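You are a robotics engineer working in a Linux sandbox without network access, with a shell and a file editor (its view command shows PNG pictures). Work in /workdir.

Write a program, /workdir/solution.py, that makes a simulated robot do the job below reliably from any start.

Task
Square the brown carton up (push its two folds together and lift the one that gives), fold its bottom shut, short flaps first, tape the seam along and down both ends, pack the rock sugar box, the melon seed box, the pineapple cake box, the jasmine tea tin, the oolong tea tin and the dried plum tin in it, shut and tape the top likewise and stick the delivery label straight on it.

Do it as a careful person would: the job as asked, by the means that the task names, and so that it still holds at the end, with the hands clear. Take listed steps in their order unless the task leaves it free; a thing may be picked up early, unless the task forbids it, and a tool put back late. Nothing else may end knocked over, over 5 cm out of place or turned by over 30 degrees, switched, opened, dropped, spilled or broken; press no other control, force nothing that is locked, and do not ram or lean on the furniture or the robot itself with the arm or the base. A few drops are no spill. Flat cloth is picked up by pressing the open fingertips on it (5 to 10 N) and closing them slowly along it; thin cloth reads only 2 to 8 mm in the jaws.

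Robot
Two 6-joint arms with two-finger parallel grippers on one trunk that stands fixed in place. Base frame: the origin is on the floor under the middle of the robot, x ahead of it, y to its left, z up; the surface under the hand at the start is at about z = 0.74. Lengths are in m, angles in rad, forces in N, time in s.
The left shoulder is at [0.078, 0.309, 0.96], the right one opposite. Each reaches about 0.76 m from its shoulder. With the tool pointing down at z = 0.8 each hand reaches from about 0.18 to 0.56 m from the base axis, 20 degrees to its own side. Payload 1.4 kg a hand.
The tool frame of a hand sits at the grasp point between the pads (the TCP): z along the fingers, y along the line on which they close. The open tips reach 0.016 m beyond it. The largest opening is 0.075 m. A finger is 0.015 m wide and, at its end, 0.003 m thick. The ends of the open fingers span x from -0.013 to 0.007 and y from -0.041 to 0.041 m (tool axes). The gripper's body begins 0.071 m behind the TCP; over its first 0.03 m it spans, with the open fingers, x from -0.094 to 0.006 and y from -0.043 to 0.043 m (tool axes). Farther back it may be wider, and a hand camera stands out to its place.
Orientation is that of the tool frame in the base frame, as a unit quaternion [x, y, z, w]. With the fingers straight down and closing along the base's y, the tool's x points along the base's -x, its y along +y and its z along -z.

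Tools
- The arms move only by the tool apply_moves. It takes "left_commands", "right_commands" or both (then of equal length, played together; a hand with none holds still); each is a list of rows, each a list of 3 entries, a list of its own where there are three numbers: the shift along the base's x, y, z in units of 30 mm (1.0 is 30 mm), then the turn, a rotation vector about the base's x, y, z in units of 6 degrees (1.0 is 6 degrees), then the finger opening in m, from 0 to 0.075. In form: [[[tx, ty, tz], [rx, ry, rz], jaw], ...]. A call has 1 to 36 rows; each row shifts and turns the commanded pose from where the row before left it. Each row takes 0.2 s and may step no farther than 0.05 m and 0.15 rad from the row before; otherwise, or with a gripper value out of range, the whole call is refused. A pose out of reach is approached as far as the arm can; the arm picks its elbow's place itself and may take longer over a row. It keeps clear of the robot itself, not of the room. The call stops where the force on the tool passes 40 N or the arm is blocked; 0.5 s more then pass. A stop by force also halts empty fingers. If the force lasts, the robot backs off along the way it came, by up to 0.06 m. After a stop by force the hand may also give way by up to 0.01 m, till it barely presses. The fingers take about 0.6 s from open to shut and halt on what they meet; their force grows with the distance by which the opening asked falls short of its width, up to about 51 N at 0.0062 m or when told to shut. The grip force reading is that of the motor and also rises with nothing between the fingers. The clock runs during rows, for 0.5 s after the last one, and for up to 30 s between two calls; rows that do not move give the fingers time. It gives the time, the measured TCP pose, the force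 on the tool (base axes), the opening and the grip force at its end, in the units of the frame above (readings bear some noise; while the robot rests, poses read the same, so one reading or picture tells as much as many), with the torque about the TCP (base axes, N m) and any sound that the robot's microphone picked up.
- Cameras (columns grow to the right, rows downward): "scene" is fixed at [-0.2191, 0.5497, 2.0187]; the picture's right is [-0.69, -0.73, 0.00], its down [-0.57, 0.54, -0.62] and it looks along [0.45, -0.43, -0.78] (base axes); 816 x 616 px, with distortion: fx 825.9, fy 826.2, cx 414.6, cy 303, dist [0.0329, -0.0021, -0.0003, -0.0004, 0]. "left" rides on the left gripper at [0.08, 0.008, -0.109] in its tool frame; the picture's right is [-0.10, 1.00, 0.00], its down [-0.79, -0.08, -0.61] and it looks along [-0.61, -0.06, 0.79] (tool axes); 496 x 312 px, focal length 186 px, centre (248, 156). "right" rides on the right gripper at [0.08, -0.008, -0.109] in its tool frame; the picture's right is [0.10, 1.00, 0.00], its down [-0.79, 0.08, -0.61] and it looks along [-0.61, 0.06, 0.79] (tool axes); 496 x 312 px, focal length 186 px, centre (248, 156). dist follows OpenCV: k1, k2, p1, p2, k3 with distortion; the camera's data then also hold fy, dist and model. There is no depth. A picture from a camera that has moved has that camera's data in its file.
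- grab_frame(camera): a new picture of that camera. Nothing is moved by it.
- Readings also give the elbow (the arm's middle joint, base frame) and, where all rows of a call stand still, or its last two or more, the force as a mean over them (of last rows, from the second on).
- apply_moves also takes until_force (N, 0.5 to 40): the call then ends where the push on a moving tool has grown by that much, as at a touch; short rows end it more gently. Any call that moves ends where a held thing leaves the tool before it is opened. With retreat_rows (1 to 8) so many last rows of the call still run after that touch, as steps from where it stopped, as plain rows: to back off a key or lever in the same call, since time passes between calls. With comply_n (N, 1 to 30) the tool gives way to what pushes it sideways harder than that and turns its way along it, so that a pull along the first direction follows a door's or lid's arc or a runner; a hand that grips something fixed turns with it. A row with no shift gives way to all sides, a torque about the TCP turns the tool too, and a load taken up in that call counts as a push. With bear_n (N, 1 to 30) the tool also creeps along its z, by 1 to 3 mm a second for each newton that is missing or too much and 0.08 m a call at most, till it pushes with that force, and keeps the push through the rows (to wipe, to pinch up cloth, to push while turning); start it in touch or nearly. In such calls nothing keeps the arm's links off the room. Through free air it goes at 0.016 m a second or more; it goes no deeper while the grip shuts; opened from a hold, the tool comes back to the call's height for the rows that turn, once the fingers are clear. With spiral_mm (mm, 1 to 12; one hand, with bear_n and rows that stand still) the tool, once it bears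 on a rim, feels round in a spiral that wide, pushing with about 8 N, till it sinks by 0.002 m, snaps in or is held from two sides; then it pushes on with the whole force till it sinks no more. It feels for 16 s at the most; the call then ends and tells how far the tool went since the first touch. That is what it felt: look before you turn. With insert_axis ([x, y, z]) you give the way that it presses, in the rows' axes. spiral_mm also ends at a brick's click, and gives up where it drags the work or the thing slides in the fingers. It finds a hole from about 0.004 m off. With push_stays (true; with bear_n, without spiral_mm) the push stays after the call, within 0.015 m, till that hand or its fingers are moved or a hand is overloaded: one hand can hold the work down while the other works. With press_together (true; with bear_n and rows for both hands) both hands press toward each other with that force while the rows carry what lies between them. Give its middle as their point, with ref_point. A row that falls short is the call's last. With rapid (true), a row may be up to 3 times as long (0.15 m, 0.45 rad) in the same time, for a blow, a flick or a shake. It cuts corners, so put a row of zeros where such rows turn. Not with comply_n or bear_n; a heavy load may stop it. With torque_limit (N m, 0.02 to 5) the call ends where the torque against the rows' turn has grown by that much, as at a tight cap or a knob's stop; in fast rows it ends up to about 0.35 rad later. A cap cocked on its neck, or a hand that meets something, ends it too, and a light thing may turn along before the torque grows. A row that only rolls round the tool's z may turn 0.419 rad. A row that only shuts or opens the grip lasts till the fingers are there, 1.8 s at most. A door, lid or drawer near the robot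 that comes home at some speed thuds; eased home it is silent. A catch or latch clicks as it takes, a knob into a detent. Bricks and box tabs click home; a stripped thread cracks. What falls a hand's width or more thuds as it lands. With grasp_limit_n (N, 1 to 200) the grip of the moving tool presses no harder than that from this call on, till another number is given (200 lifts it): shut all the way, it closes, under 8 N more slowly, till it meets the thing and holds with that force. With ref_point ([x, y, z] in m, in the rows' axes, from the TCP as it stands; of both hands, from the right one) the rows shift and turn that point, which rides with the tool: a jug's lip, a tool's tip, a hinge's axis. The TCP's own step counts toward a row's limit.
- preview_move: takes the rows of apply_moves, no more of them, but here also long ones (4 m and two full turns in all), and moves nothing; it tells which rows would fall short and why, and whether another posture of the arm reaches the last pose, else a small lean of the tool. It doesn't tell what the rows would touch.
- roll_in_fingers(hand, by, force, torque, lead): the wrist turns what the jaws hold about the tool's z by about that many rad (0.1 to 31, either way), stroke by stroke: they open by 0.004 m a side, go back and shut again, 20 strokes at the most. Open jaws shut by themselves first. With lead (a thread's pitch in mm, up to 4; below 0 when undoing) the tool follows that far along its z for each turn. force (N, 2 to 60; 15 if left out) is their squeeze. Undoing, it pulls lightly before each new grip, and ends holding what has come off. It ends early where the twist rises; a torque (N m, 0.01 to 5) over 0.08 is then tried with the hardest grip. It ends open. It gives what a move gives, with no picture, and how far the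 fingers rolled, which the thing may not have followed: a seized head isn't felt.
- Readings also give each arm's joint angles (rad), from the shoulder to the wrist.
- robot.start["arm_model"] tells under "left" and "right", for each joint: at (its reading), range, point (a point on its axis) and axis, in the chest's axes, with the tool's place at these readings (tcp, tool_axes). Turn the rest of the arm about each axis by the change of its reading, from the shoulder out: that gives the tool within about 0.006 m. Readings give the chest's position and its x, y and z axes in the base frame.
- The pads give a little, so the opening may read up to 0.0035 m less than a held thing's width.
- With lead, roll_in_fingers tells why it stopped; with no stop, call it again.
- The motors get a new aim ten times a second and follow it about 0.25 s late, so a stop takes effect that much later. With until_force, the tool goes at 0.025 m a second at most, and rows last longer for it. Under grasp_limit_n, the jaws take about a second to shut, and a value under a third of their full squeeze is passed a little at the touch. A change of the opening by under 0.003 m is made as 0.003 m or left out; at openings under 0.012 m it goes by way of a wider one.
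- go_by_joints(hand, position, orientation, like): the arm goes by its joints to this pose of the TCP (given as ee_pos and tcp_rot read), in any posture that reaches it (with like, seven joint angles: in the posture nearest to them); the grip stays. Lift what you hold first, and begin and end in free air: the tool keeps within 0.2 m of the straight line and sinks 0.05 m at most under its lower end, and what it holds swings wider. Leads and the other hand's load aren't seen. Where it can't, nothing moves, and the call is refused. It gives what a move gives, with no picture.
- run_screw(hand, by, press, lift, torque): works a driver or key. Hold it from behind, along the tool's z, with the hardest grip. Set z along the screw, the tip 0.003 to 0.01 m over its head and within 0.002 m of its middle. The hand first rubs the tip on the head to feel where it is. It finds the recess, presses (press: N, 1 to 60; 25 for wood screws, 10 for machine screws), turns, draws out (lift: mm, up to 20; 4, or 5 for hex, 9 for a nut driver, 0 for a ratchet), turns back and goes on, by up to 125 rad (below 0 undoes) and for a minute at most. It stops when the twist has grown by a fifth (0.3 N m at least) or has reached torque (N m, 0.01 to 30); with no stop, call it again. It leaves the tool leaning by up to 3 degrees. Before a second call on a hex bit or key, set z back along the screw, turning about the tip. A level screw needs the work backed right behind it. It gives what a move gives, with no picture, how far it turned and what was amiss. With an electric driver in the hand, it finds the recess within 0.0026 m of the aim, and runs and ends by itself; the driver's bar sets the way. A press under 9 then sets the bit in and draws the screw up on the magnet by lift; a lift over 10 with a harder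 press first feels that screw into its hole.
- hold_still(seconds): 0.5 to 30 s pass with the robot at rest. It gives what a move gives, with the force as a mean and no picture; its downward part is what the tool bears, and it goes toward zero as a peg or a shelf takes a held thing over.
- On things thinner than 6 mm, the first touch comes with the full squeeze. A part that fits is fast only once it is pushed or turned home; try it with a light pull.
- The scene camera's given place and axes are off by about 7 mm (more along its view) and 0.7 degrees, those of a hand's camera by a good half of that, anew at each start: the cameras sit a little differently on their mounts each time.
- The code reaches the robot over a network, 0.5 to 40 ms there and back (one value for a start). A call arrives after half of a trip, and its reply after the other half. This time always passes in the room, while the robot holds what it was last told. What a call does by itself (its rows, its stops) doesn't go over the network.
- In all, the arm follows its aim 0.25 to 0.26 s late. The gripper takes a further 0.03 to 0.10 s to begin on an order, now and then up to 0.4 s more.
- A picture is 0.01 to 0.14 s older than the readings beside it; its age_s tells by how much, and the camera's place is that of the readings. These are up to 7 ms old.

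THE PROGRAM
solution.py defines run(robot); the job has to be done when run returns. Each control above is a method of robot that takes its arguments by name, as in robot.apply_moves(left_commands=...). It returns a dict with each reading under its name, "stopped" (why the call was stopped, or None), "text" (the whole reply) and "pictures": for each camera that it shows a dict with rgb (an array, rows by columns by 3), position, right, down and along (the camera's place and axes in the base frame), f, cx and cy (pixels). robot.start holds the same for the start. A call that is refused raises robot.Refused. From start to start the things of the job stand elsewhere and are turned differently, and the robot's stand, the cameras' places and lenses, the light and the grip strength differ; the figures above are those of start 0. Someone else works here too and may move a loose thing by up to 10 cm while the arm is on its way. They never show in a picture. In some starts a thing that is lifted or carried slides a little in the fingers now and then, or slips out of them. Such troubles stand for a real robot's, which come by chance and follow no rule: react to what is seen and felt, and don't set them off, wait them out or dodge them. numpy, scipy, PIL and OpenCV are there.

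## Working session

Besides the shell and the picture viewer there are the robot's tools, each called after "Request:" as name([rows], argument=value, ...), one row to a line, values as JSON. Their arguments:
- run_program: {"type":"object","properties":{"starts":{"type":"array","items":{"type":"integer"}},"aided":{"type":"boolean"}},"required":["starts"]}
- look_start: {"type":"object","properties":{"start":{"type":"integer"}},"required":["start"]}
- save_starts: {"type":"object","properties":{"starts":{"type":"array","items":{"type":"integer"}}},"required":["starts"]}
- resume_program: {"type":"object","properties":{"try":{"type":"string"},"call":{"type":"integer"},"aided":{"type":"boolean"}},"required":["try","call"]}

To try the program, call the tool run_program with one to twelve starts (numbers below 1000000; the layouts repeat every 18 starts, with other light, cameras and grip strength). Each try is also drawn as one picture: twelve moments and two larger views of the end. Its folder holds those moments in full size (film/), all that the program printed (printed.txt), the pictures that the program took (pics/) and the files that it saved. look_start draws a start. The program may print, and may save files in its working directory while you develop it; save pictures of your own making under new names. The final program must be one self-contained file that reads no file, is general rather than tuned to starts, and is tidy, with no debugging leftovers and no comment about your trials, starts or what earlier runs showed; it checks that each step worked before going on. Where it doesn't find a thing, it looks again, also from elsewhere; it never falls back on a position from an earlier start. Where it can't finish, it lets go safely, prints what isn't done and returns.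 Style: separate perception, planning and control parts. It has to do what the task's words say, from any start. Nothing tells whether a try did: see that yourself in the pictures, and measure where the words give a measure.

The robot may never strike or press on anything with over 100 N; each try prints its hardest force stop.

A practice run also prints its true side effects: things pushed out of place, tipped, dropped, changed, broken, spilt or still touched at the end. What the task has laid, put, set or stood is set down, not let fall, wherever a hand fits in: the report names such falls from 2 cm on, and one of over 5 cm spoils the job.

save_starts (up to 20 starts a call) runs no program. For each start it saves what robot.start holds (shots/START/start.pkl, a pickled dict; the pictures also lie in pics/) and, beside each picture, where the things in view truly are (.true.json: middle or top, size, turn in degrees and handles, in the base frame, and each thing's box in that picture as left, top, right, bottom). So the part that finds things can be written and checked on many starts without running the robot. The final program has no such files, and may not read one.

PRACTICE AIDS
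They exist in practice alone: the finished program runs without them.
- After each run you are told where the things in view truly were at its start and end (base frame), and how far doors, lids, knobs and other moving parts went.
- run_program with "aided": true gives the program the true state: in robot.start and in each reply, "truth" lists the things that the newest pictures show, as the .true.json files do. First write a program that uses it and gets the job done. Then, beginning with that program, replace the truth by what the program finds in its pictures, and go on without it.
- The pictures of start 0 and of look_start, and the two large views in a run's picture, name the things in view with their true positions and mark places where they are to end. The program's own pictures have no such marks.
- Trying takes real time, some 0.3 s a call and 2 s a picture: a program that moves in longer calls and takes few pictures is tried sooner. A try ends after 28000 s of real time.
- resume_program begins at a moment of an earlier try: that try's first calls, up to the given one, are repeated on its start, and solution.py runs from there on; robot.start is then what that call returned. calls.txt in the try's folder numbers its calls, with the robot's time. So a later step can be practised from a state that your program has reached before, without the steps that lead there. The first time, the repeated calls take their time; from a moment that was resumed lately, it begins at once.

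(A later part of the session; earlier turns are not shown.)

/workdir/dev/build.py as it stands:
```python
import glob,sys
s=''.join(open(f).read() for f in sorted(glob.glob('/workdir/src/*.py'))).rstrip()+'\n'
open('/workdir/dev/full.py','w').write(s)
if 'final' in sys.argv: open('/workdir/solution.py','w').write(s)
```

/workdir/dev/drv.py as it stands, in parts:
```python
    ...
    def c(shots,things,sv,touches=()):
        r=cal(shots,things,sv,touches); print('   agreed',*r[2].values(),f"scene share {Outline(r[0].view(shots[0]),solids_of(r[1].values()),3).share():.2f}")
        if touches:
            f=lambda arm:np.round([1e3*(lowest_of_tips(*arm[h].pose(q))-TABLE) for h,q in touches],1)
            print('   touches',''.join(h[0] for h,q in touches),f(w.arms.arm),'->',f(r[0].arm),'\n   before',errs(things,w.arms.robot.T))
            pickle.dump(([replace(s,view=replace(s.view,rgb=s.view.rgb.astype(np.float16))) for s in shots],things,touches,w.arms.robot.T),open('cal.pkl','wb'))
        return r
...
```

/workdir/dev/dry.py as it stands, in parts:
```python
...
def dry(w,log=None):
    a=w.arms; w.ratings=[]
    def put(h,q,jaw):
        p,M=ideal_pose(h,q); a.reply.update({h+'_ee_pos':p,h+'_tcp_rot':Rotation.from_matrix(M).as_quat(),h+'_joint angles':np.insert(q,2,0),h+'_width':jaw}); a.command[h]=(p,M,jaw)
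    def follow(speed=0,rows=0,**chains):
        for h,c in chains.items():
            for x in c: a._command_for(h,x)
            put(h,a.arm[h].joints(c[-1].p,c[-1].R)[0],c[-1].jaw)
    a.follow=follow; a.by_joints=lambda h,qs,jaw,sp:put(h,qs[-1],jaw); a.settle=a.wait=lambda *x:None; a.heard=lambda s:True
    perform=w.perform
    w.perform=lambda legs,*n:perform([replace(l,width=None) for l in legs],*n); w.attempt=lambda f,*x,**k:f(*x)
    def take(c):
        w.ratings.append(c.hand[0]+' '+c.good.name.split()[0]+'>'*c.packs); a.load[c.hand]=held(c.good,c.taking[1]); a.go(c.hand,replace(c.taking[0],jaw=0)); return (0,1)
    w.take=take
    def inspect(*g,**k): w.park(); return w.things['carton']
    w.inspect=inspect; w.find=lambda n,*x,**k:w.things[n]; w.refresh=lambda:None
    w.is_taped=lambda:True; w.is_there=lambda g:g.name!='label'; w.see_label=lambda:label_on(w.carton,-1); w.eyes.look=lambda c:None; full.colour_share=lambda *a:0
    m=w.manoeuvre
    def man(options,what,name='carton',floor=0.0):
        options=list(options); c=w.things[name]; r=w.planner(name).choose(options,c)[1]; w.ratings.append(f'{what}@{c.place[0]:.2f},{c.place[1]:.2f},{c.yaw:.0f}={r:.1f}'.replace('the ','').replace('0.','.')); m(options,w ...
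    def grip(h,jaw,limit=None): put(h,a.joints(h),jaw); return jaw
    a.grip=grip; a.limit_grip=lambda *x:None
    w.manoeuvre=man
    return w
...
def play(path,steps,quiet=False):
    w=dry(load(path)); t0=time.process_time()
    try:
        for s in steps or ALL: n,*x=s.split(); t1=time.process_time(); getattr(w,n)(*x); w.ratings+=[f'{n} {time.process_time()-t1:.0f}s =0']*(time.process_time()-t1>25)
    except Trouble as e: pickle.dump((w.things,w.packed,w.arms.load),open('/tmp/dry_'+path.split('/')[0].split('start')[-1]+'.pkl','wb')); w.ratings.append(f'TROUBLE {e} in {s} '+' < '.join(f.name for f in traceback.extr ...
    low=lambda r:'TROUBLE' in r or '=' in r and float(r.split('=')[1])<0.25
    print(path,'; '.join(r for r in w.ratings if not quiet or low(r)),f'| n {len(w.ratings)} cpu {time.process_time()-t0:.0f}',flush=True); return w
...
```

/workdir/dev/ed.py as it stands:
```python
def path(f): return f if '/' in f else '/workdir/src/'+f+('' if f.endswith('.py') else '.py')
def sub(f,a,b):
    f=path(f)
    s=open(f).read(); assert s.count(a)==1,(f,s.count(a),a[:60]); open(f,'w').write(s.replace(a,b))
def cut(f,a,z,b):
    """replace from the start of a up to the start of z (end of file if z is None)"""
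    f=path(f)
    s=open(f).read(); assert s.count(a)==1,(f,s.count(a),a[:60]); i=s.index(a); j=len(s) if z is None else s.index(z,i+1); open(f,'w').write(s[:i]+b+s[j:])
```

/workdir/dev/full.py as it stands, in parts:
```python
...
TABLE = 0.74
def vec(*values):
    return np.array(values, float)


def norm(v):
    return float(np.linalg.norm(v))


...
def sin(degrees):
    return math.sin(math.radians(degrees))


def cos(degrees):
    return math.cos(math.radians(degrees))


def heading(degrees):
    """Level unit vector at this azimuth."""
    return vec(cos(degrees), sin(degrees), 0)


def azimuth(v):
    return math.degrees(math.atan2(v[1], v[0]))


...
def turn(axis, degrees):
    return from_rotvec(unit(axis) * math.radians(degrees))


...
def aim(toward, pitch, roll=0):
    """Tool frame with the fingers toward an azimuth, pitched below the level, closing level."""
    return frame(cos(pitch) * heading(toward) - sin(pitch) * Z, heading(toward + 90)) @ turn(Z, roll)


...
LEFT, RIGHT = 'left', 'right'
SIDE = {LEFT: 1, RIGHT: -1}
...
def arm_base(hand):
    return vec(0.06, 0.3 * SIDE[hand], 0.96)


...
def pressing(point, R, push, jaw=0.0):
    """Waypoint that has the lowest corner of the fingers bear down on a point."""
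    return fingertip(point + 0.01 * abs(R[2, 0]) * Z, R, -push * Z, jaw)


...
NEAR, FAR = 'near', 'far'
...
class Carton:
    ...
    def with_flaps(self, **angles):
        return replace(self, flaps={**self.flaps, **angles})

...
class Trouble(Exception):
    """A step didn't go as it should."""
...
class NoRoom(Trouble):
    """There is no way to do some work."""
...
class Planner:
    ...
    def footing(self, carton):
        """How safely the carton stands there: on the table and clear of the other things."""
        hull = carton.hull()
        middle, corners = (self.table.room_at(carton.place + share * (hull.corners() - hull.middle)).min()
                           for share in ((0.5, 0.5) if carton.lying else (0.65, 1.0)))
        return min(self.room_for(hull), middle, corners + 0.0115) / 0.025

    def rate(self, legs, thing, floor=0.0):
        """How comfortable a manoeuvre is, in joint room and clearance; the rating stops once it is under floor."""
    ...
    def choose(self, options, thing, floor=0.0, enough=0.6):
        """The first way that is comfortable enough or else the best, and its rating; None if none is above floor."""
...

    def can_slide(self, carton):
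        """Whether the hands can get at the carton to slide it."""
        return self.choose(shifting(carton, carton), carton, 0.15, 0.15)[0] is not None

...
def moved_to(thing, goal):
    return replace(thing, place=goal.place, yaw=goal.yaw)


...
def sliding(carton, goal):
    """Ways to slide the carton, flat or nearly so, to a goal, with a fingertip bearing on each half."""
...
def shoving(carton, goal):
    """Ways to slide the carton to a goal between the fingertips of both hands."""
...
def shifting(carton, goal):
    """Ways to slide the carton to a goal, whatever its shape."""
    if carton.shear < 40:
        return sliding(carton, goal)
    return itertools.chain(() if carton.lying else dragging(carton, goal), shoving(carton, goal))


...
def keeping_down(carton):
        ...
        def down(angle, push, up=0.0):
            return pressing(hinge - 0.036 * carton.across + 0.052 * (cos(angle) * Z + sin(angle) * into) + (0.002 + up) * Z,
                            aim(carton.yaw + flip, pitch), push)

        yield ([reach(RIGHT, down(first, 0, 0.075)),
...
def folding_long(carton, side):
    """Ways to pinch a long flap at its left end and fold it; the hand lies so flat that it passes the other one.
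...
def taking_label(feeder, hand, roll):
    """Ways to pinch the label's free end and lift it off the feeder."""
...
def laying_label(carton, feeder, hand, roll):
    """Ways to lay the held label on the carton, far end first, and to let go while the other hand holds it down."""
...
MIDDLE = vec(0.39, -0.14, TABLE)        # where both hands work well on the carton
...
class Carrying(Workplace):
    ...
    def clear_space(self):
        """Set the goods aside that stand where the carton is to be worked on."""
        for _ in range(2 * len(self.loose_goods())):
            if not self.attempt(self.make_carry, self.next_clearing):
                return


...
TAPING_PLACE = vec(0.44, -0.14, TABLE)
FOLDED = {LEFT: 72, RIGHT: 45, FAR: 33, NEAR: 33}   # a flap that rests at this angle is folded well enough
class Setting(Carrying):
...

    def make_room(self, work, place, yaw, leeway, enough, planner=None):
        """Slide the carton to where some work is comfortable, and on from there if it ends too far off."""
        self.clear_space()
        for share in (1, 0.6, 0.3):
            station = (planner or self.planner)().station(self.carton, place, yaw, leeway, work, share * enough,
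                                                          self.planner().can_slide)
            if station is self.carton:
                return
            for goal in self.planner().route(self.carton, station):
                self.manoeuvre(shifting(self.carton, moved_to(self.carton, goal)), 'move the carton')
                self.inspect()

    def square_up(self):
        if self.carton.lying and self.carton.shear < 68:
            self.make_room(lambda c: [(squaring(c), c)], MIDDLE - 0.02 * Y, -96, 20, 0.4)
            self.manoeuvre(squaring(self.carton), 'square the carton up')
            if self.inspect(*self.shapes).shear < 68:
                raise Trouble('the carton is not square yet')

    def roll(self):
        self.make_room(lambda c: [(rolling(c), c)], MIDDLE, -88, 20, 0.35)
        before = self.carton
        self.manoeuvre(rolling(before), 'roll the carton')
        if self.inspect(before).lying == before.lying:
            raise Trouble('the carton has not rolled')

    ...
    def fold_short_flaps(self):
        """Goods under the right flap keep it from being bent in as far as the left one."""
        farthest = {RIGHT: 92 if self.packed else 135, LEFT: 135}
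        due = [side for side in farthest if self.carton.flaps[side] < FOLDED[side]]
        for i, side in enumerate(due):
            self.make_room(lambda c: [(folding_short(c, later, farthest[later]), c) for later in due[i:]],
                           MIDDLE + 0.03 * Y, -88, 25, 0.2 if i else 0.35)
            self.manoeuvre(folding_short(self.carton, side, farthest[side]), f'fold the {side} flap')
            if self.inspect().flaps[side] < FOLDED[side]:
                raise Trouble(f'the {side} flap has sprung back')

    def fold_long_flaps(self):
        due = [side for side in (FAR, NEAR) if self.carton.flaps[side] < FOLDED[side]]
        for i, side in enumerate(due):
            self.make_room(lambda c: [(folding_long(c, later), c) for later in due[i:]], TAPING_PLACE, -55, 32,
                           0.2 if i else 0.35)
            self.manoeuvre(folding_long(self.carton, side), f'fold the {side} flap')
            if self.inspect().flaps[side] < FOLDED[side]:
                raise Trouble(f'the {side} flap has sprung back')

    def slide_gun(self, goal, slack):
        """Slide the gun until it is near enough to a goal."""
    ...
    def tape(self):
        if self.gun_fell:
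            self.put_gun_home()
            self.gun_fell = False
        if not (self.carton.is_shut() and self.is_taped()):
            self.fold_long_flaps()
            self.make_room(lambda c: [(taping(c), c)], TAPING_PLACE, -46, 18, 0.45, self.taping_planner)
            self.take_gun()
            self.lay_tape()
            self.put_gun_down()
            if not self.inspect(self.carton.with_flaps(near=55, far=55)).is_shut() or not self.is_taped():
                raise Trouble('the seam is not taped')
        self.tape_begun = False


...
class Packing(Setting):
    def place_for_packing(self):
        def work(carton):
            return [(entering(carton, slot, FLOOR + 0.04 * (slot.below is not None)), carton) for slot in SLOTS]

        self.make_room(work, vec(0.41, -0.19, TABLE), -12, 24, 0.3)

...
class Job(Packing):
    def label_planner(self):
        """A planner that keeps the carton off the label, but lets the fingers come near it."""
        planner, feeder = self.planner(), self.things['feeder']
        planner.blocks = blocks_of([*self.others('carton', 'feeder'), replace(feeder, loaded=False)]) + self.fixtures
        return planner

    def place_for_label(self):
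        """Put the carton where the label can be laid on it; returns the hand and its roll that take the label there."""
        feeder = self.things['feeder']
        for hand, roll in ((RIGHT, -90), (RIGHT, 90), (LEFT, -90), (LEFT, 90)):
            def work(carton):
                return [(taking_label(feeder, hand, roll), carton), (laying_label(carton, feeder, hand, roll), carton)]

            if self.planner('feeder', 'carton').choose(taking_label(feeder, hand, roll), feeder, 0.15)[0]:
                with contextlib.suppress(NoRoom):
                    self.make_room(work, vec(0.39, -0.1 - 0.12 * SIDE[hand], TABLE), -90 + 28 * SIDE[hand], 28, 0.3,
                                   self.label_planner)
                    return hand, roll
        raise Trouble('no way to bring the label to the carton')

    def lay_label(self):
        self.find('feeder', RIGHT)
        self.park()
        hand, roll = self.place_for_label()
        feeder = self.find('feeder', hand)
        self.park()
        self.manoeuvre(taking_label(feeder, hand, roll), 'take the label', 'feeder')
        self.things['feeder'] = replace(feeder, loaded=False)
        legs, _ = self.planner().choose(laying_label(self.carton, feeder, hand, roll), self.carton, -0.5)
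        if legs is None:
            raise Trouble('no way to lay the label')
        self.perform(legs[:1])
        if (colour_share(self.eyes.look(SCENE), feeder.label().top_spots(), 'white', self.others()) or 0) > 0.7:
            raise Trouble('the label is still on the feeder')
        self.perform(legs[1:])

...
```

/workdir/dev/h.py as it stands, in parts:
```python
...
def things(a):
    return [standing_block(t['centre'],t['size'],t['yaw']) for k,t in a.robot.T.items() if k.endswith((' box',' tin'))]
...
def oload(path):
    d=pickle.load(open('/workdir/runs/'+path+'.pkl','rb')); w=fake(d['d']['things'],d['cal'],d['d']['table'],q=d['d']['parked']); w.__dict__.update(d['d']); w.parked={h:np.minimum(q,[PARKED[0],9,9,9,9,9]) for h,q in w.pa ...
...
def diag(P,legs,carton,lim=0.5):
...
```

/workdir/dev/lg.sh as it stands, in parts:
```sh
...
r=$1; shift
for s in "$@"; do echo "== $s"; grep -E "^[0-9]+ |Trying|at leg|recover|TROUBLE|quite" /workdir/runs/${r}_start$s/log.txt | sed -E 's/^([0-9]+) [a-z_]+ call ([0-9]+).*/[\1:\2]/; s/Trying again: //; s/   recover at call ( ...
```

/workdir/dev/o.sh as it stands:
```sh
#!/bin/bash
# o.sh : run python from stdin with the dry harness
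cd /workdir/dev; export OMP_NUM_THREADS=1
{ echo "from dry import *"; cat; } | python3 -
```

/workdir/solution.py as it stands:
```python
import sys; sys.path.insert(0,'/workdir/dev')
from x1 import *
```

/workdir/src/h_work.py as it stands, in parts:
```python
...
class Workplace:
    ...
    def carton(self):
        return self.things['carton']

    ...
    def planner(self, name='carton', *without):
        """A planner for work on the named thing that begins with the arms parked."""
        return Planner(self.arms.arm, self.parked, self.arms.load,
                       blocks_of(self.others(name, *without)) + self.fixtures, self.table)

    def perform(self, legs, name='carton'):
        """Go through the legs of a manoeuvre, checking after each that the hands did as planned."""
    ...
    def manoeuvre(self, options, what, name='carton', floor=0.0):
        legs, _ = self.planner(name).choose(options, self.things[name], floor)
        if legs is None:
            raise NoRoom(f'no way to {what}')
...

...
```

```bash
cd /workdir; python3 - <<'E'
import sys; sys.path.insert(0,'dev')
from ed import *
cut('f0_plan','    def can_slide(self','zzzz' if False else None,'''    def can_slide(self, carton, floor=0.15):
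        """Whether the hands can get at the carton to slide it."""
        return self.choose(shifting(carton, carton), carton, floor, floor)[0] is not None

    def way_to_work(self, carton, stations, work, least, enough, mover):
        """The places to slide the carton to, so that it stands at the first of the stations where some work is
        comfortable enough, or else at the best; none if it stands well as it is.

        work(carton) gives each manoeuvre that is to be done there as its options and the carton at its start.
        The mover is the planner for the sliding.
        """
        best, floor = None, least
        for station in [carton] + stations * mover.can_slide(carton, 0.0):
            rating = self.footing(station)
            for options, start in work(station) if rating > floor + 0.05 else ():
                legs, found = self.choose(options, start, floor + 0.05, min(rating, enough))
                rating = min(rating, found if legs else -1)
                if legs is None:
                    break
            if rating <= floor + 0.05:
                continue
            if station is carton:
                best, floor = [], rating + 0.1
            elif mover.can_slide(station) and (route := mover.route(carton, station)):
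                best, floor = route, rating
            if floor >= enough:
                break
        if best is None:
            raise NoRoom('there is no room to work on the carton')
        return best

    def route(self, carton, goal):
        """The places to slide the carton to, one after the other, so as to bring it to a goal; None if there is no way."""
        def rating(a, b, floor):
            return self.choose(shifting(a, moved_to(a, b)), a, floor, 0.25)[1]

        best, floor = [goal], rating(carton, goal, 0.0)
        stops = [replace(carton, place=(carton.place + goal.place) / 2 + vec(x, y, 0), yaw=carton.yaw + t * (goal.yaw - carton.yaw))
                 for x in np.arange(-0.09, 0.04, 0.03) for y in np.arange(-0.09, 0.07, 0.03) for t in (0.5, 0.2, 0.8)]
        for stop in sorted(stops, key=lambda c: norm(c.place - carton.place) + norm(c.place - goal.place)):
            if floor < 0.2 and self.footing(stop) > floor + 0.05:
                found = rating(carton, stop, floor)
                found = min(found, rating(stop, goal, floor)) if found > floor else floor
                if found > floor:
                    best, floor = [stop, goal], found
        return best if floor > 0 else None


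def stations_near(carton, place, yaw, leeway):
    """Ways for the carton to stand on the table, the nearest to a place and yaw first."""
    stations = [replace(carton, place=vec(x, y, TABLE), yaw=yaw + spin) for x in np.arange(0.24, 0.58, 0.015)
                for y in np.arange(-0.36, 0.13, 0.015) for spin in np.arange(-leeway, leeway + 1, leeway / 4)]
    return sorted(stations, key=lambda c: norm(c.place - place) + 0.003 * abs(c.yaw - yaw))


''')
cut('i_setup','    def make_room(self','    def square_up','''    def make_room(self, work, stance, enough, planner=None, least=0.0):
        """Slide the carton to where some work is comfortable, and on from there if it ends too far off.

        The stance is the best place and yaw for the work, and the leeway in the yaw.
        """
        self.clear_space()
        for share in (1, 0.6, 0.3):
            route = (planner or self.planner)().way_to_work(self.carton, stations_near(self.carton, *stance), work,
                                                            least * (share == 1), share * enough, self.planner())
            if not route:
                return
            for goal in route:
                self.manoeuvre(shifting(self.carton, moved_to(self.carton, goal)), 'move the carton')
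                self.inspect()

''')
sub('i_setup',"MIDDLE - 0.02 * Y, -96, 20, 0.4)","(MIDDLE - 0.02 * Y, -96, 20), 0.4)")
sub('i_setup',"MIDDLE, -88, 20, 0.35)","(MIDDLE, -88, 20), 0.35)")
sub('i_setup',"MIDDLE + 0.03 * Y, -88, 25, 0.2","(MIDDLE + 0.03 * Y, -88, 25), 0.2")
sub('i_setup',"TAPING_PLACE, -46, 18, 0.45","(TAPING_PLACE, -46, 18), 0.45")
cut('i_setup','''    def fold_long_flaps(self):''','''            self.manoeuvre(folding_long''','''    def fold_long_flaps(self):
        """They are folded where the carton can still be moved once there is no upright flap to hold it by."""
        def work(carton):
            folded = carton.with_flaps(near=46, far=46)
            return [*((folding_long(carton, later), carton) for later in due[i:]), (shoving(folded, folded), folded)]

        due = [side for side in (FAR, NEAR) if self.carton.flaps[side] < FOLDED[side]]
        for i, side in enumerate(due):
            self.make_room(work, (TAPING_PLACE, -55, 32), 0.2 if i else 0.35)
''')
sub('j_pack',"vec(0.41, -0.19, TABLE), -12, 24, 0.3)","(vec(0.41, -0.19, TABLE), -12, 24), 0.3)")
cut('k_job','''        for hand, roll in ((RIGHT, -90)''','''    def lay_label''','''        for least, hand, roll in itertools.product((0.25, 0.0), (RIGHT, LEFT), (-90, 90)):
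            def work(carton):
                return [(taking_label(feeder, hand, roll), carton), (laying_label(carton, feeder, hand, roll), carton)]

            if self.planner('feeder', 'carton').choose(taking_label(feeder, hand, roll), feeder, least + 0.05)[0]:
                with contextlib.suppress(NoRoom):
                    self.make_room(work, (vec(0.39, -0.1 - 0.12 * SIDE[hand], TABLE), -90 + 28 * SIDE[hand], 28), 0.3,
                                   self.label_planner, least)
                    return hand, roll
        raise Trouble('no way to bring the label to the carton')

''')
sub('k_job',"""        self.manoeuvre(taking_label(feeder, hand, roll), 'take the label', 'feeder')
        self.things['feeder'] = replace(feeder, loaded=False)
        legs, _ = self.planner().choose(laying_label(self.carton, feeder, hand, roll), self.carton, -0.5)
        if legs is None:
            raise Trouble('no way to lay the label')
        self.perform(legs[:1])
""","""        taking, laying = (self.label_planner().choose(ways, self.carton, -0.2)[0] for ways in (
            taking_label(feeder, hand, roll), laying_label(self.carton, feeder, hand, roll)))
        if taking is None or laying is None:
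            raise Trouble('no way to lay the label')
        self.perform(taking)
        self.things['feeder'] = replace(feeder, loaded=False)
        self.perform(laying[:1])
""")
sub('k_job',"self.perform(legs[1:])","self.perform(laying[1:])")
E
python3 dev/build.py; cat > /tmp/t.py <<'E'
import multiprocessing
def f(a): play(*a)
multiprocessing.Pool(2).map(f,[('118_start64/7',['tape','stick_label']),('118_start65/7',['tape','stick_label']),('118_start66/3',['tape']),('118_start29/7',['tape','stick_label'])],1)
E
sed -i 's/w.is_taped=lambda:True/w.lies_flat=lambda:False; w.is_taped=lambda:True/' dev/dry.py; time dev/o.sh < /tmp/t.py
```

```text
118_start64/7 move carton@.40,-.10,-86=.3; move carton@.41,-.15,-75=.2; fold far flap@.48,-.19,-63=.4; fold near flap@.48,-.19,-63=.6; move carton@.48,-.19,-63=.6; take tape gun@.32,-.45,19=1.0; tape seam@.44,-.15,-55=.4; tape 142s =0; move carton@.44,-.15,-55=.7; rub label down@.39,-.22,-62=.4; stick_label 37s =0 | n 11 cpu 179
118_start65/7 move carton@.41,-.11,-89=.5; fold far flap@.47,-.21,-55=.4; fold near flap@.47,-.21,-55=.4; move carton@.47,-.21,-55=.7; take tape gun@.38,-.54,17=.7; tape seam@.44,-.16,-55=.4; tape 172s =0; move carton@.44,-.16,-55=.3; move carton@.43,-.05,-105=.4; rub label down@.48,.12,-118=.5 | n 10 cpu 183
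118_start66/3 move carton@.40,-.10,-90=.7; fold far flap@.41,-.36,-79=.4; fold near flap@.41,-.36,-79=1.0; move carton@.41,-.36,-79=.3; take tape gun@.51,-.50,23=.5; tape seam@.44,-.13,-46=.6; tape 88s =0 | n 7 cpu 88
118_start29/7 move carton@.41,-.11,-89=.6; fold far flap@.47,-.21,-55=.4; fold near flap@.47,-.21,-55=.4; move carton@.47,-.21,-55=.8; take tape gun@.38,-.54,17=.7; tape seam@.44,-.16,-55=.4; tape 175s =0; move carton@.44,-.16,-55=.3; move carton@.43,-.05,-105=.5; rub label down@.48,.12,-118=.5 | n 10 cpu 186
real	6m10.551s
user	10m36.295s
sys	0m0.098s
```

```bash
cd /workdir; python3 - <<'E'
import sys; sys.path.insert(0,'dev')
from ed import *
cut('f0_plan','    def way_to_work(self','    def route(self','''    def way_to_work(self, carton, stations, work, least, enough, mover):
        """The places to slide the carton to, so as to bring it to the best station for some work; none if it can stay.

        Stations come with how far they are off, which counts against their comfort. work(carton) gives each manoeuvre
        that is to be done there as its options and the carton at its start. The mover is the planner for the sliding.
        """
        best, score = None, -1.0
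        for off, station in [(-0.1, carton)] + stations * mover.can_slide(carton, 0.0):
            floor, rating = max(least, score + off) + 0.05, self.footing(station)
            if floor > enough:
                break
            for options, start in work(station) if rating > floor else ():
                legs, found = self.choose(options, start, floor, min(rating, enough))
                rating = min(rating, found if legs else -1)
                if legs is None:
                    break
            if rating > floor and station is carton:
                best, score = [], rating - off
            elif rating > floor and mover.can_slide(station) and (route := mover.route(carton, station)):
                best, score = route, min(rating, enough) - off
        if best is None:
            raise NoRoom('there is no room to work on the carton')
        return best

''')
cut('f0_plan','def stations_near',None,'''def stations_near(carton, place, yaw, leeway):
    """Ways for the carton to stand on the table, with how far each is off a place and yaw, the nearest first."""
    stations = [replace(carton, place=vec(x, y, TABLE), yaw=yaw + spin) for x in np.arange(0.24, 0.58, 0.015)
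                for y in np.arange(-0.36, 0.13, 0.015) for spin in np.arange(-leeway, leeway + 1, leeway / 4)]
    return sorted(((norm(c.place - place) + 0.003 * abs(c.yaw - yaw), c) for c in stations), key=lambda pair: pair[0])


''')
sub('k_job',"28), 0.3,","28), 0.5,")
E
python3 dev/build.py; dev/o.sh <<'E'
w=oload('118_start66/3'); c=w.carton; P=w.planner()
for x,y,yaw in ((0.44,-0.14,-55),(0.44,-0.18,-55),(0.42,-0.14,-70)):
    s=replace(c,place=vec(x,y,TABLE),yaw=yaw); print(x,y,yaw,P.footing(s))
    for i,legs in enumerate(folding_long(s,FAR)):
        if i%3==0 or i<3: print(i,round(P.rate(legs,s,-9),2)); diag(P,legs,s,0.3)
E
```

```text
0.44 -0.14 -55 0.46
0 -0.68
 leg 4 rightq -0.68 #0 q [  9.  38.  43. 100.  94.  66.] aim [  9.  38.  43. 100.  94.  66.]
 leg 12 lefta -0.07 #0 allowed; apart 0.144
 leg 12 leftc 0.20 #0 block 27 [0.   0.   0.45] ball 38/44
 leg 16 rightq -0.68 #1 q [  9.  38.  43. 100.  94.  66.] aim [  9.  38.  43. 100.  94.  66.]
1 -0.68
 leg 4 rightq -0.68 #0 q [  9.  38.  43. 100.  94.  66.] aim [  9.  38.  43. 100.  94.  66.]
 leg 12 lefta -0.45 #0 allowed; apart 0.138
 leg 12 leftc 0.01 #0 block 27 [0.   0.   0.45] ball 38/44
 leg 16 rightq -0.68 #1 q [  9.  38.  43. 100.  94.  66.] aim [  9.  38.  43. 100.  94.  66.]
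2 -0.68
 leg 4 rightq -0.68 #0 q [  9.  38.  43. 100.  94.  66.] aim [  9.  38.  43. 100.  94.  66.]
 leg 16 rightq -0.68 #1 q [  9.  38.  43. 100.  94.  66.] aim [  9.  38.  43. 100.  94.  66.]
3 -2.42
 leg 4 rightq -2.42 #0 q [   5.   55.   14.  130.   63. -121.] aim [   5.   55.   14.  130.   63. -121.]
 leg 5 rightq -1.03 #0 q [   5.   44.   49.  106.   63. -121.] aim [   5.   44.   49.  106.   63. -121.]
 leg 12 lefta -0.07 #0 allowed; apart 0.177
 leg 12 leftc 0.20 #0 block 27 [0.   0.   0.45] ball 38/44
 leg 16 rightq -2.42 #1 q [   5.   55.   14.  130.   63. -121.] aim [   5.   55.   14.  130.   63. -121.]
6 -0.15
 leg 4 rightq -0.15 #0 q [ 15.  30.  56.  91. 108.  71.] aim [ 15.  30.  56.  91. 108.  71.]
 leg 12 lefta -0.07 #0 allowed; apart 0.107
 leg 12 leftc 0.20 #0 block 27 [0.   0.   0.45] ball 38/44
 leg 16 rightq -0.15 #1 q [ 15.  30.  56.  91. 108.  71.] aim [ 15.  30.  56.  91. 108.  71.]
9 -0.98
 leg 4 rightq -0.98 #0 q [  13.   36.   46.  105.   80. -110.] aim [  13.   36.   46.  105.   80. -110.]
 leg 5 rightq 0.05 #0 q [  13.   32.   68.   87.   80. -110.] aim [  13.   32.   68.   87.   80. -110.]
 leg 12 lefta -0.07 #0 allowed; apart 0.151
 leg 12 leftc 0.20 #0 block 27 [0.   0.   0.45] ball 38/44
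 leg 16 rightq -0.98 #1 q [  13.   36.   46.  105.   80. -110.] aim [  13.   36.   46.  105.   80. -110.]
0.44 -0.18 -55 0.46
0 -0.58
 leg 4 rightq -0.58 #0 q [ 4. 36. 46. 98. 93. 61.] aim [ 4. 36. 46. 98. 93. 61.]
 leg 12 lefta 0.29 #0 allowed; apart 0.146
 leg 16 rightq -0.58 #1 q [ 4. 36. 46. 98. 93. 61.] aim [ 4. 36. 46. 98. 93. 61.]
1 -0.58
 leg 4 rightq -0.58 #0 q [ 4. 36. 46. 98. 93. 61.] aim [ 4. 36. 46. 98. 93. 61.]
 leg 12 lefta -0.15 #0 allowed; apart 0.140
 leg 12 leftc 0.19 #0 block 27 [0.   0.   0.45] ball 38/44
 leg 16 rightq -0.58 #1 q [ 4. 36. 46. 98. 93. 61.] aim [ 4. 36. 46. 98. 93. 61.]
2 -0.58
 leg 4 rightq -0.58 #0 q [ 4. 36. 46. 98. 93. 61.] aim [ 4. 36. 46. 98. 93. 61.]
 leg 16 rightq -0.58 #1 q [ 4. 36. 46. 98. 93. 61.] aim [ 4. 36. 46. 98. 93. 61.]
3 -2.56
 leg 4 rightq -2.56 #0 q [   0.   55.   14.  132.   65. -127.] aim [   0.   55.   14.  132.   65. -127.]
 leg 5 rightq -1.17 #0 q [  -0.   44.   49.  108.   65. -127.] aim [  -0.   44.   49.  108.   65. -127.]
 leg 12 lefta 0.29 #0 allowed; apart 0.177
 leg 16 rightq -2.56 #1 q [   0.   55.   14.  132.   65. -127.] aim [   0.   55.   14.  132.   65. -127.]
6 0.07
 leg 4 rightq 0.07 #0 q [ 10.  27.  61.  87. 107.  65.] aim [ 10.  27.  61.  87. 107.  65.]
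 leg 12 lefta 0.29 #0 allowed; apart 0.109
 leg 16 rightq 0.07 #1 q [ 10.  27.  61.  87. 107.  65.] aim [ 10.  27.  61.  87. 107.  65.]
9 -0.94
 leg 4 rightq -0.94 #0 q [   8.   34.   49.  104.   80. -116.] aim [   8.   34.   49.  104.   80. -116.]
 leg 5 rightq 0.05 #0 q [   8.   30.   71.   87.   80. -116.] aim [   8.   30.   71.   87.   80. -116.]
 leg 12 lefta 0.29 #0 allowed; apart 0.152
 leg 16 rightq -0.94 #1 q [   8.   34.   49.  104.   80. -116.] aim [   8.   34.   49.  104.   80. -116.]
0.42 -0.14 -70 0.46
0 -0.32
 leg 4 rightq -0.32 #0 q [10. 25. 64. 93. 94. 82.] aim [10. 25. 64. 93. 94. 82.]
 leg 16 rightq -0.32 #1 q [10. 25. 64. 93. 94. 82.] aim [10. 25. 64. 93. 94. 82.]
1 -0.32
 leg 4 rightq -0.32 #0 q [10. 25. 64. 93. 94. 82.] aim [10. 25. 64. 93. 94. 82.]
 leg 16 rightq -0.32 #1 q [10. 25. 64. 93. 94. 82.] aim [10. 25. 64. 93. 94. 82.]
2 -0.32
 leg 4 rightq -0.32 #0 q [10. 25. 64. 93. 94. 82.] aim [10. 25. 64. 93. 94. 82.]
 leg 16 rightq -0.32 #1 q [10. 25. 64. 93. 94. 82.] aim [10. 25. 64. 93. 94. 82.]
3 -0.92
 leg 4 rightq -0.92 #0 q [   5.   30.   58.  104.   60. -105.] aim [   5.   30.   58.  104.   60. -105.]
 leg 5 rightq 0.00 #0 q [   5.   27.   77.   88.   60. -105.] aim [   5.   27.   77.   88.   60. -105.]
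 leg 16 rightq -0.92 #1 q [   5.   30.   58.  104.   60. -105.] aim [   5.   30.   58.  104.   60. -105.]
6 -0.33
 leg 4 rightq -0.33 #0 q [ 17.  24.  65.  94. 109.  89.] aim [ 17.  24.  65.  94. 109.  89.]
 leg 16 rightq -0.33 #1 q [ 17.  24.  65.  94. 109.  89.] aim [ 17.  24.  65.  94. 109.  89.]
9 -0.43
 leg 4 rightq -0.43 #0 q [ 15.  25.  64.  95.  79. -93.] aim [ 15.  25.  64.  95.  79. -93.]
 leg 16 rightq -0.43 #1 q [ 15.  25.  64.  95.  79. -93.] aim [ 15.  25.  64.  95.  79. -93.]
```

```bash
cd /workdir; python3 - <<'E'
import sys; sys.path.insert(0,'dev')
from ed import *
sub('f2_flaps',"""            return pressing(hinge - 0.036 * carton.across + 0.052 * (cos(angle) * Z + sin(angle) * into) + (0.002 + up) * Z,
                            aim(carton.yaw + flip, pitch), push)
""","""            point = hinge - 0.036 * carton.across + 0.052 * (cos(angle) * Z + sin(angle) * into) + (0.002 + up) * Z
            lean = turn(heading(azimuth(point - arm_base(RIGHT)) - 90), 200 * up)
            return pressing(point, lean @ aim(carton.yaw + flip, pitch), push)
""")
E
python3 dev/build.py;  time dev/o.sh < /tmp/t.py; python3 - <<'E'
import cv2,numpy as np,glob
fs=sorted(glob.glob('/workdir/runs/118_start42/film/*.png')); print(fs)
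ims=[cv2.imread(f) for f in fs[7:11]]
cv2.imwrite('/workdir/v/a.png',np.vstack([np.hstack(ims[i:i+2]) for i in (0,2)]))
E
```

```text
118_start65/7 move carton@.41,-.11,-89=.5; fold far flap@.47,-.21,-55=.4; fold near flap@.47,-.21,-55=.4; move carton@.47,-.21,-55=.7; take tape gun@.38,-.54,17=.7; tape seam@.44,-.16,-55=.4; tape 25s =0; move carton@.44,-.16,-55=.7; move carton@.41,-.08,-105=.6; rub label down@.50,.12,-118=.5 | n 10 cpu 40
118_start66/3 move carton@.40,-.10,-90=1.0; fold far flap@.45,-.13,-55=.5; fold near flap@.45,-.13,-55=.7; move carton@.45,-.13,-55=.3; take tape gun@.51,-.50,23=.5; tape seam@.44,-.13,-46=.6 | n 6 cpu 3
118_start64/7 move carton@.40,-.10,-86=.4; move carton@.40,-.12,-75=.2; fold far flap@.47,-.19,-63=.3; fold near flap@.47,-.19,-63=.7; move carton@.47,-.19,-63=.8; take tape gun@.32,-.45,19=1.0; tape seam@.44,-.15,-55=.4; tape 33s =0; move carton@.44,-.15,-55=.7; rub label down@.39,-.22,-62=.4; stick_label 36s =0 | n 11 cpu 70
118_start29/7 move carton@.41,-.11,-89=.6; fold far flap@.47,-.21,-55=.4; fold near flap@.47,-.21,-55=.4; move carton@.47,-.21,-55=.8; take tape gun@.38,-.54,17=.7; tape seam@.44,-.16,-55=.4; tape 36s =0; move carton@.44,-.16,-55=.7; move carton@.41,-.08,-86=.3; rub label down@.50,.12,-118=.5 | n 10 cpu 51
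['/workdir/runs/118_start42/film/00_0s.png', '/workdir/runs/118_start42/film/01_188s.png', '/workdir/runs/118_start42/film/02_362s.png', '/workdir/runs/118_start42/film/03_592s.png', '/workdir/runs/118_start42/film/04_691s.png', '/workdir/runs/118_start42/film/05_773s.png', '/workdir/runs/118_start42/film/06_801s.png', '/workdir/runs/118_start42/film/07_851s.png', '/workdir/runs/118_start42/film/08_876s.png', '/workdir/runs/118_start42/film/09_924s.png', '/workdir/runs/118_start42/film/10_946s.png', '/workdir/runs/118_start42/film/11_964s.png']
real	1m34.778s
user	2m44.043s
sys	0m0.056s
```

View /workdir/v/a.png

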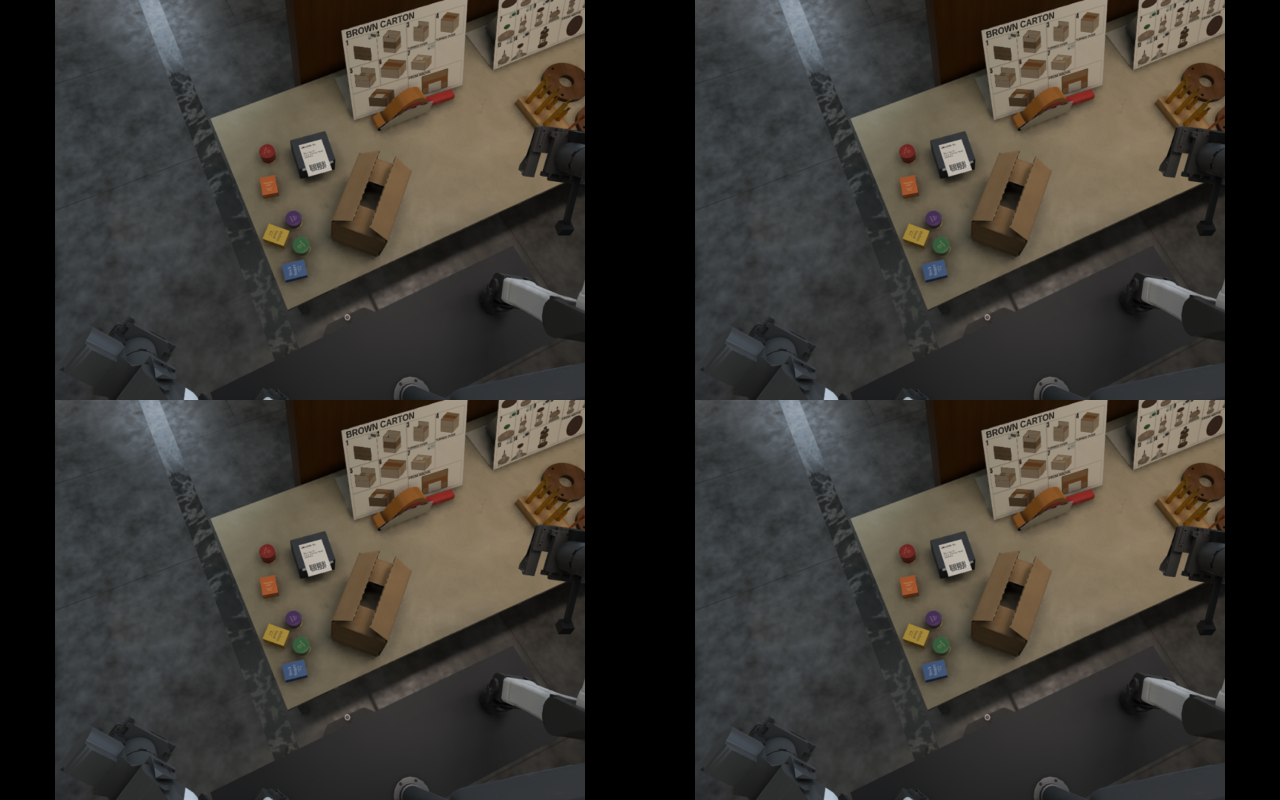

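```bash
cd /workdir; for s in 38 53 67 69 70; do echo == $s; grep -E "^[0-9]+ |Trying|at leg|TROUBLE|quite" runs/118_start$s/log.txt | sed -E 's/ B -?[0-9]+ -?[0-9]+ -?[0-9]+ -?[0-9]+ T -?[0-9]+ -?[0-9]+ -?[0-9]+ -?[0-9]+//; s/^([0-9]+) [a-z_]+ call ([0-9]+).*/[\1:\2]/' | cut -c1-150 | tr '\n' ' '; echo; done
```

```text
== 38
[0:67]    at leg 9 of 13 [390 -98 742] y-98 t0 sh2 [ -2. -14.   7.] [-27. -18. -28.] 0.0 0.065 Trying again: the right hand is not where it should be.    at leg 9 of 13 [ 389 -129  742] y-96 t0 sh2 [-22. -28.   4.] [ -47. -108.  -90.] 0.0 0.0646 Trying again: stopped in row 9 (left hand): the force on the tool passed its limit at 40 N (the readings are from after the stop). [1:222] [2:248]    at leg 8 of 13 [ 316 -148  866] y-87 t90 sh87 [-8. 42. 31.] 0.0 Trying again: the left hand is not where it should be. [3:320] [4:446] [5:502] Trying again: the pineapple cake box is not between the fingers. Trying again: the pineapple cake box is not between the fingers. Trying again: the pineapple cake box is not between the fingers. Trying again: the pineapple cake box is not between the fingers.    at leg 4 of 5 [ 429 -141  792] y-3 t90 sh90 [17. -5. 22.] 0.0493 Trying again: the right hand is not where it should be. [6:893] [7:950]    at leg 6 of 17 [517 -87 792] y-51 t90 sh90 [ 18. -43. -31.] 0.0219 Trying again: the right hand is not where it should be. [8:1177] [9:1195] [10:1259] [11:1264] 
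== 53
[0:67]    at leg 0 of 3 [ 437 -151  742] y-93 t0 sh2 [ 0. -0.  0.] 0.0339 Trying again: stopped in row 7 (left hand): the held thing left the tool. Trying again: stopped in row 1 (left hand): the held thing left the tool. [1:149] [2:175] [3:218] [4:344] [5:396] [6:607] [7:664] [8:785] [9:804] [10:867] [11:871] 
== 67
[0:67] [1:127] [2:153] [3:197] [4:320] [5:362]    at leg 0 of 1 [ 427 -121  792] y-12 t90 sh90 [3. 1. 5.] 0.0207 Trying again: stopped in row 7 (left hand): the held thing left the tool. [6:625] [7:678] [8:804] [9:821] [10:888] [11:892] 
== 69
[0:67] [1:147] [2:173] [3:218] [4:357] [5:415] [6:581] Trying again: the right flap has sprung back. [7:659]    at leg 10 of 17 [ 502 -117  792] y-55 t90 sh90 [ 17. -28.  27.] 0.0218 Trying again: a pose is out of reach. [8:864] [9:882] [10:945] [11:949] 
== 70
[0:67] [1:186] [2:211] [3:254] [4:408] [5:463] [6:712] [7:768] [8:913] [9:932] [10:999] [11:1003] 
```

```bash
cd /workdir; grep -n -B3 -A3 "pineapple cake box is not" runs/118_start38/log.txt | cut -c1-170 | head -24; grep -A3 "leg 6 of 17" runs/118_start38/log.txt | cut -c1-200; cat src/f5_goods.py
```

```text
90-5 turn_over call 502 cpu 4 [ 459 -138  792] y-87 t90 sh90 B 93 90 90 90 T 0 -0 0 1
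91-   3 [ 425 -123  792] y-12 t90 sh90 B 93 90 90 90 T 0 -0 0 -0 r e[ 1 -1  1] F[ 0 -1  0]
92-   saw [ 391 -270  793] y-12 sh90 0 0 0 0 | true [ 425 -123  792] y-12 t90 sh90 B 93 90 90 90 T 0 -0 0 -0
93:Trying again: the pineapple cake box is not between the fingers.
94-   recover at call 690 [ 425 -123  792] y-12 t90 sh90 B 93 90 90 90 T 0 -0 0 -0
95-   saw [ 391 -269  793] y-12 sh91 0 0 0 0 | true [ 425 -123  792] y-12 t90 sh90 B 93 90 90 90 T 0 -0 0 -0
96:Trying again: the pineapple cake box is not between the fingers.
97-   recover at call 717 [ 425 -123  792] y-12 t90 sh90 B 93 90 90 90 T 0 -0 0 -0
98-   saw [ 391 -269  793] y-12 sh91 0 0 0 0 | true [ 425 -123  792] y-12 t90 sh90 B 93 90 90 90 T 0 -0 0 -0
99:Trying again: the pineapple cake box is not between the fingers.
100-   recover at call 744 [ 425 -123  792] y-12 t90 sh90 B 93 90 90 90 T 0 -0 0 -0
101-   saw [ 391 -269  793] y-12 sh91 0 0 0 0 | true [ 425 -123  792] y-12 t90 sh90 B 93 90 90 90 T 0 -0 0 -0
102:Trying again: the pineapple cake box is not between the fingers.
103-   recover at call 771 [ 425 -123  792] y-12 t90 sh90 B 93 90 90 90 T 0 -0 0 -0
104-   saw [ 391 -269  793] y-12 sh91 0 0 0 0 | true [ 425 -123  792] y-12 t90 sh90 B 93 90 90 90 T -0 -0 0 -0
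105-   at leg 4 of 5 [ 429 -141  792] y-3 t90 sh90 B 93 90 90 90 T -0 -1 0 -0 [17. -5. 22.] 0.0493
   at leg 6 of 17 [517 -87 792] y-51 t90 sh90 B 92 90 90 90 T 94 90 90 90 [ 18. -43. -31.] 0.0219
Trying again: the right hand is not where it should be.
   recover at call 1085 [517 -87 792] y-51 t90 sh90 B 92 90 90 90 T 94 90 90 90
   saw [ 394 -182  793] y-51 sh90 90 86 77 85 | true [517 -87 792] y-51 t90 sh90 B 92 90 90 90 T 94 90 90 90
# ======================================================================================
# Planning: the goods
# ======================================================================================

FLOOR = TABLE + 2 * BOARD + 0.001           # of the taped carton
GOOD_WEIGHT = 0.6
PADS = vec(-0.003, 0, 0.006)                # where the fingers hold a good, in the tool frame


@dataclass
class Slot:
    """A place in the carton, the pitch at which a hand fits there, and the earlier slot that it stands on.

    The kinds tell, best first, whether tins (True) or boxes (False) are to go there; room is for their height.
    """
    along: float
    side: int
    pitch: float
    kinds: tuple
    room: float
    below: int = None


# The left end stays empty, so that its flap can be bent in far enough to stay down.
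SLOTS = [*(Slot(0.072, side, 42, ({True}, {False}), 0.053) for side in (1, -1)),
         *(Slot(0.01, side, 83, ({False}, {True}), 0.09) for side in (1, -1)),
         *(Slot(0.072, side, 42, ({True, False},), 0.053, below) for below, side in enumerate((1, -1)))]


@dataclass
class Carry:
    """How one hand takes a good, sets it down and leaves it, and how the good then stands."""
    hand: str
    good: Good
    taking: list
    setting: list
    leaving: list
    result: Good
    packs: bool = False


def width_across(good, grasp):
    return good.size[int(abs(grasp.R[:, 1] @ heading(good.yaw)) < 0.7)]


def grasps(good, pitches, spins=(90, 270)):
    """Ways to take a good by its upper half, each a waypoint above it and one at it.

    At a low pitch the hand's camera comes near the table, and the fingers don't get as deep.
    """
    for spin, pitch in itertools.product(range(0, 360, 15) if good.is_round else spins, pitches):
        R = aim(good.yaw + spin, pitch)
        depth = min(0.011, good.size[2] + (R @ (CAMERA - PADS))[2] - 0.014)
        grasp = Waypoint(good.place + (good.size[2] - depth) * Z - R @ PADS, R)
        grasp.jaw = min(OPEN, width_across(good, grasp) + 0.02 + 0.01 * bool(spin % 90 and not good.is_round))
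        if depth > 0.004:
            yield [grasp.shifted(0.06 * Z), grasp]


def held(good, grasp):
    """A good as the load of the hand that has taken it."""
    solid = good.solids()[0].moved(grasp.R.T, -grasp.R.T @ grasp.p)
    corners = solid.middle + solid.shape.corners[::1 + 2 * good.is_round] @ solid.axes.T
    return Load(GOOD_WEIGHT, solid.middle, np.vstack([np.column_stack([corners, 0 * corners[:, 0]]), [*solid.middle, 0.02]]))


def lowered(load, R, point, level):
    """The waypoint with the pads over a point and the load's lowest corner at a level."""
    return Waypoint(at_height(point - R @ PADS, level - (load.balls[:-1, :3] @ R[2]).min()), R)


def into_carton(hand, good, taking, carton, slot, level, flip):
    """The hand is almost as wide as the carton: it goes in along the middle, then leans to one side."""
    load, jaw = held(good, taking[-1]), width_across(good, taking[-1]) + 0.006
    R = aim(carton.yaw + flip, slot.pitch)
    leaning = R @ turn(X, -15 * slot.side * cos(flip))
    down = [lowered(load, R, carton.point(slot.along), carton.top()[2] + FLAP + 0.025),
            lowered(load, R, carton.point(slot.along), level + 0.055),
            lowered(load, leaning, carton.point(slot.along, 0.028 * slot.side), level + 0.046),
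            lowered(load, leaning, carton.point(slot.along, 0.032 * slot.side), level)]
    out = [down[3], down[3].shifted(0.03 * Z - 0.008 * slot.side * carton.across), down[1], down[0]]
    result = replace(good, place=at_height(carton.point(slot.along, 0.038 * slot.side), level), yaw=carton.yaw + 90)
    return Carry(hand, good, taking, down, [replace(w, jaw=jaw) for w in out], result, True)


def entering(carton, slot, level):
    """Ways for a hand to get in and out of a slot, with a tin as a sample."""
    sample = replace(GOODS[3], place=carton.place)
    for hand, flip in itertools.product((RIGHT, LEFT), (0, 180) if slot.pitch > 80 else (0,)):
        carry = into_carton(hand, sample, next(grasps(sample, [slot.pitch])), carton, slot, level, flip)
        yield [reach(hand, waypoint) for waypoint in carry.leaving]


def onto_table(hand, good, taking, result):
    down = [replace(riding(w, good, result), jaw=0) for w in taking]
    return Carry(hand, good, taking, down, [replace(w, jaw=taking[0].jaw) for w in down[::-1]], result)


def is_handy(space, good, pitch):
    return any(merit(space, taking[::-1], True) > 0.4 for taking in grasps(good, [pitch]))


def carrying(spaces, good, spots, suits):
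    """A way to carry a good to the first of the spots where it then stands as suits; None if there is none."""
    if good.is_round:
        good = replace(good, yaw=azimuth(min((good.place - arm_base(hand) for hand in SIDE), key=norm)))
    spins = [side + skew for skew in (0, 14, -14) for side in (90, 270, 0, 180)]
    takings = [(min(0.4, merit(spaces[hand], taking[::-1], True)) - taking[1].jaw, hand, taking) for hand in SIDE
               for taking in grasps(good, (85, 100, 70, 115, 58, 130, 48, 42, 37, 33, 30, 27), spins)]
    least = max(-0.03, max(option[0] for option in takings) - 0.15)
    takings = sorted((option for option in takings if option[0] > least), key=lambda option: -option[0])[:30]
    for spot in spots if takings else ():
        results = [replace(good, place=spot, yaw=yaw) for yaw in range(0, 360, 30)]
        for result in results * suits(results[0]) if good.is_round else filter(suits, results):
            for rating, hand, taking in takings:
                carry = onto_table(hand, good, taking, result)
                if merit(spaces[hand], carry.leaving, True) > rating:
                    return carry
    return None


class PackingPlanner:
    """Finds the next move toward filling a slot. space(hand, *without) tells what is in a hand's way."""

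    def __init__(self, space, carton, slot, level):
        self.space, self.carton, self.slot, self.level = space, carton, slot, level
        self.entries = []
        for legs in entering(carton, slot, level):
            hand, way = next(iter(legs[0].chains)), [w for leg in legs for (w,) in leg.chains.values()]
            if merit(space(hand, *NAMES[3:]), way, True) > 0:
                self.entries.append((hand, 180 * int(way[-1].R[:, 1] @ carton.across < 0)))

    def direct(self, good):
        """The best way to put a good straight into the slot, and its score; None if there is none."""
        top, best = 0.1, None
        for hand, flip in self.entries:
            space = self.space(hand, good.name)
            for tilt in (0, 7, -7, -13):
                for taking in grasps(good, [self.slot.pitch + tilt]) if top < 0.5 - abs(tilt) / 80 else ():
                    score = min(0.5, merit(space, taking[::-1], True)) - abs(tilt) / 80
                    if score > top:
                        top, best = score, into_carton(hand, good, taking, self.carton, self.slot, self.level, flip)
        return best, top

    def by_way_of(self, good, spots):
        """A way to set a good down on one of the spots, from where it can go straight into the slot."""
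        spaces = {hand: self.space(hand, good.name) for hand in SIDE}
        return carrying(spaces, good, spots,
                        lambda result: any(is_handy(spaces[hand], result, self.slot.pitch) for hand, _ in self.entries))


def off_the_work(place):
    """How far a good at a place is outside the part of the table where the carton is worked on."""
    return place[1] - np.interp(place[0], (0.3, 0.37, 0.47, 0.56, 0.62), (0.1, 0.055, 0.055, -0.01, -0.15))


def clearing(spaces, good, spots):
    """A way to set a good down out of the way, and if possible where the right hand can take it for packing."""
    spots = [spot for spot in spots if off_the_work(spot) > 0.025 and spot[1] > 0.03]
    pitch = SLOTS[0 if good.is_round else 2].pitch
    return (carrying(spaces, good, spots, lambda result: is_handy(spaces[RIGHT], result, pitch))
            or carrying(spaces, good, spots, lambda result: True))
```

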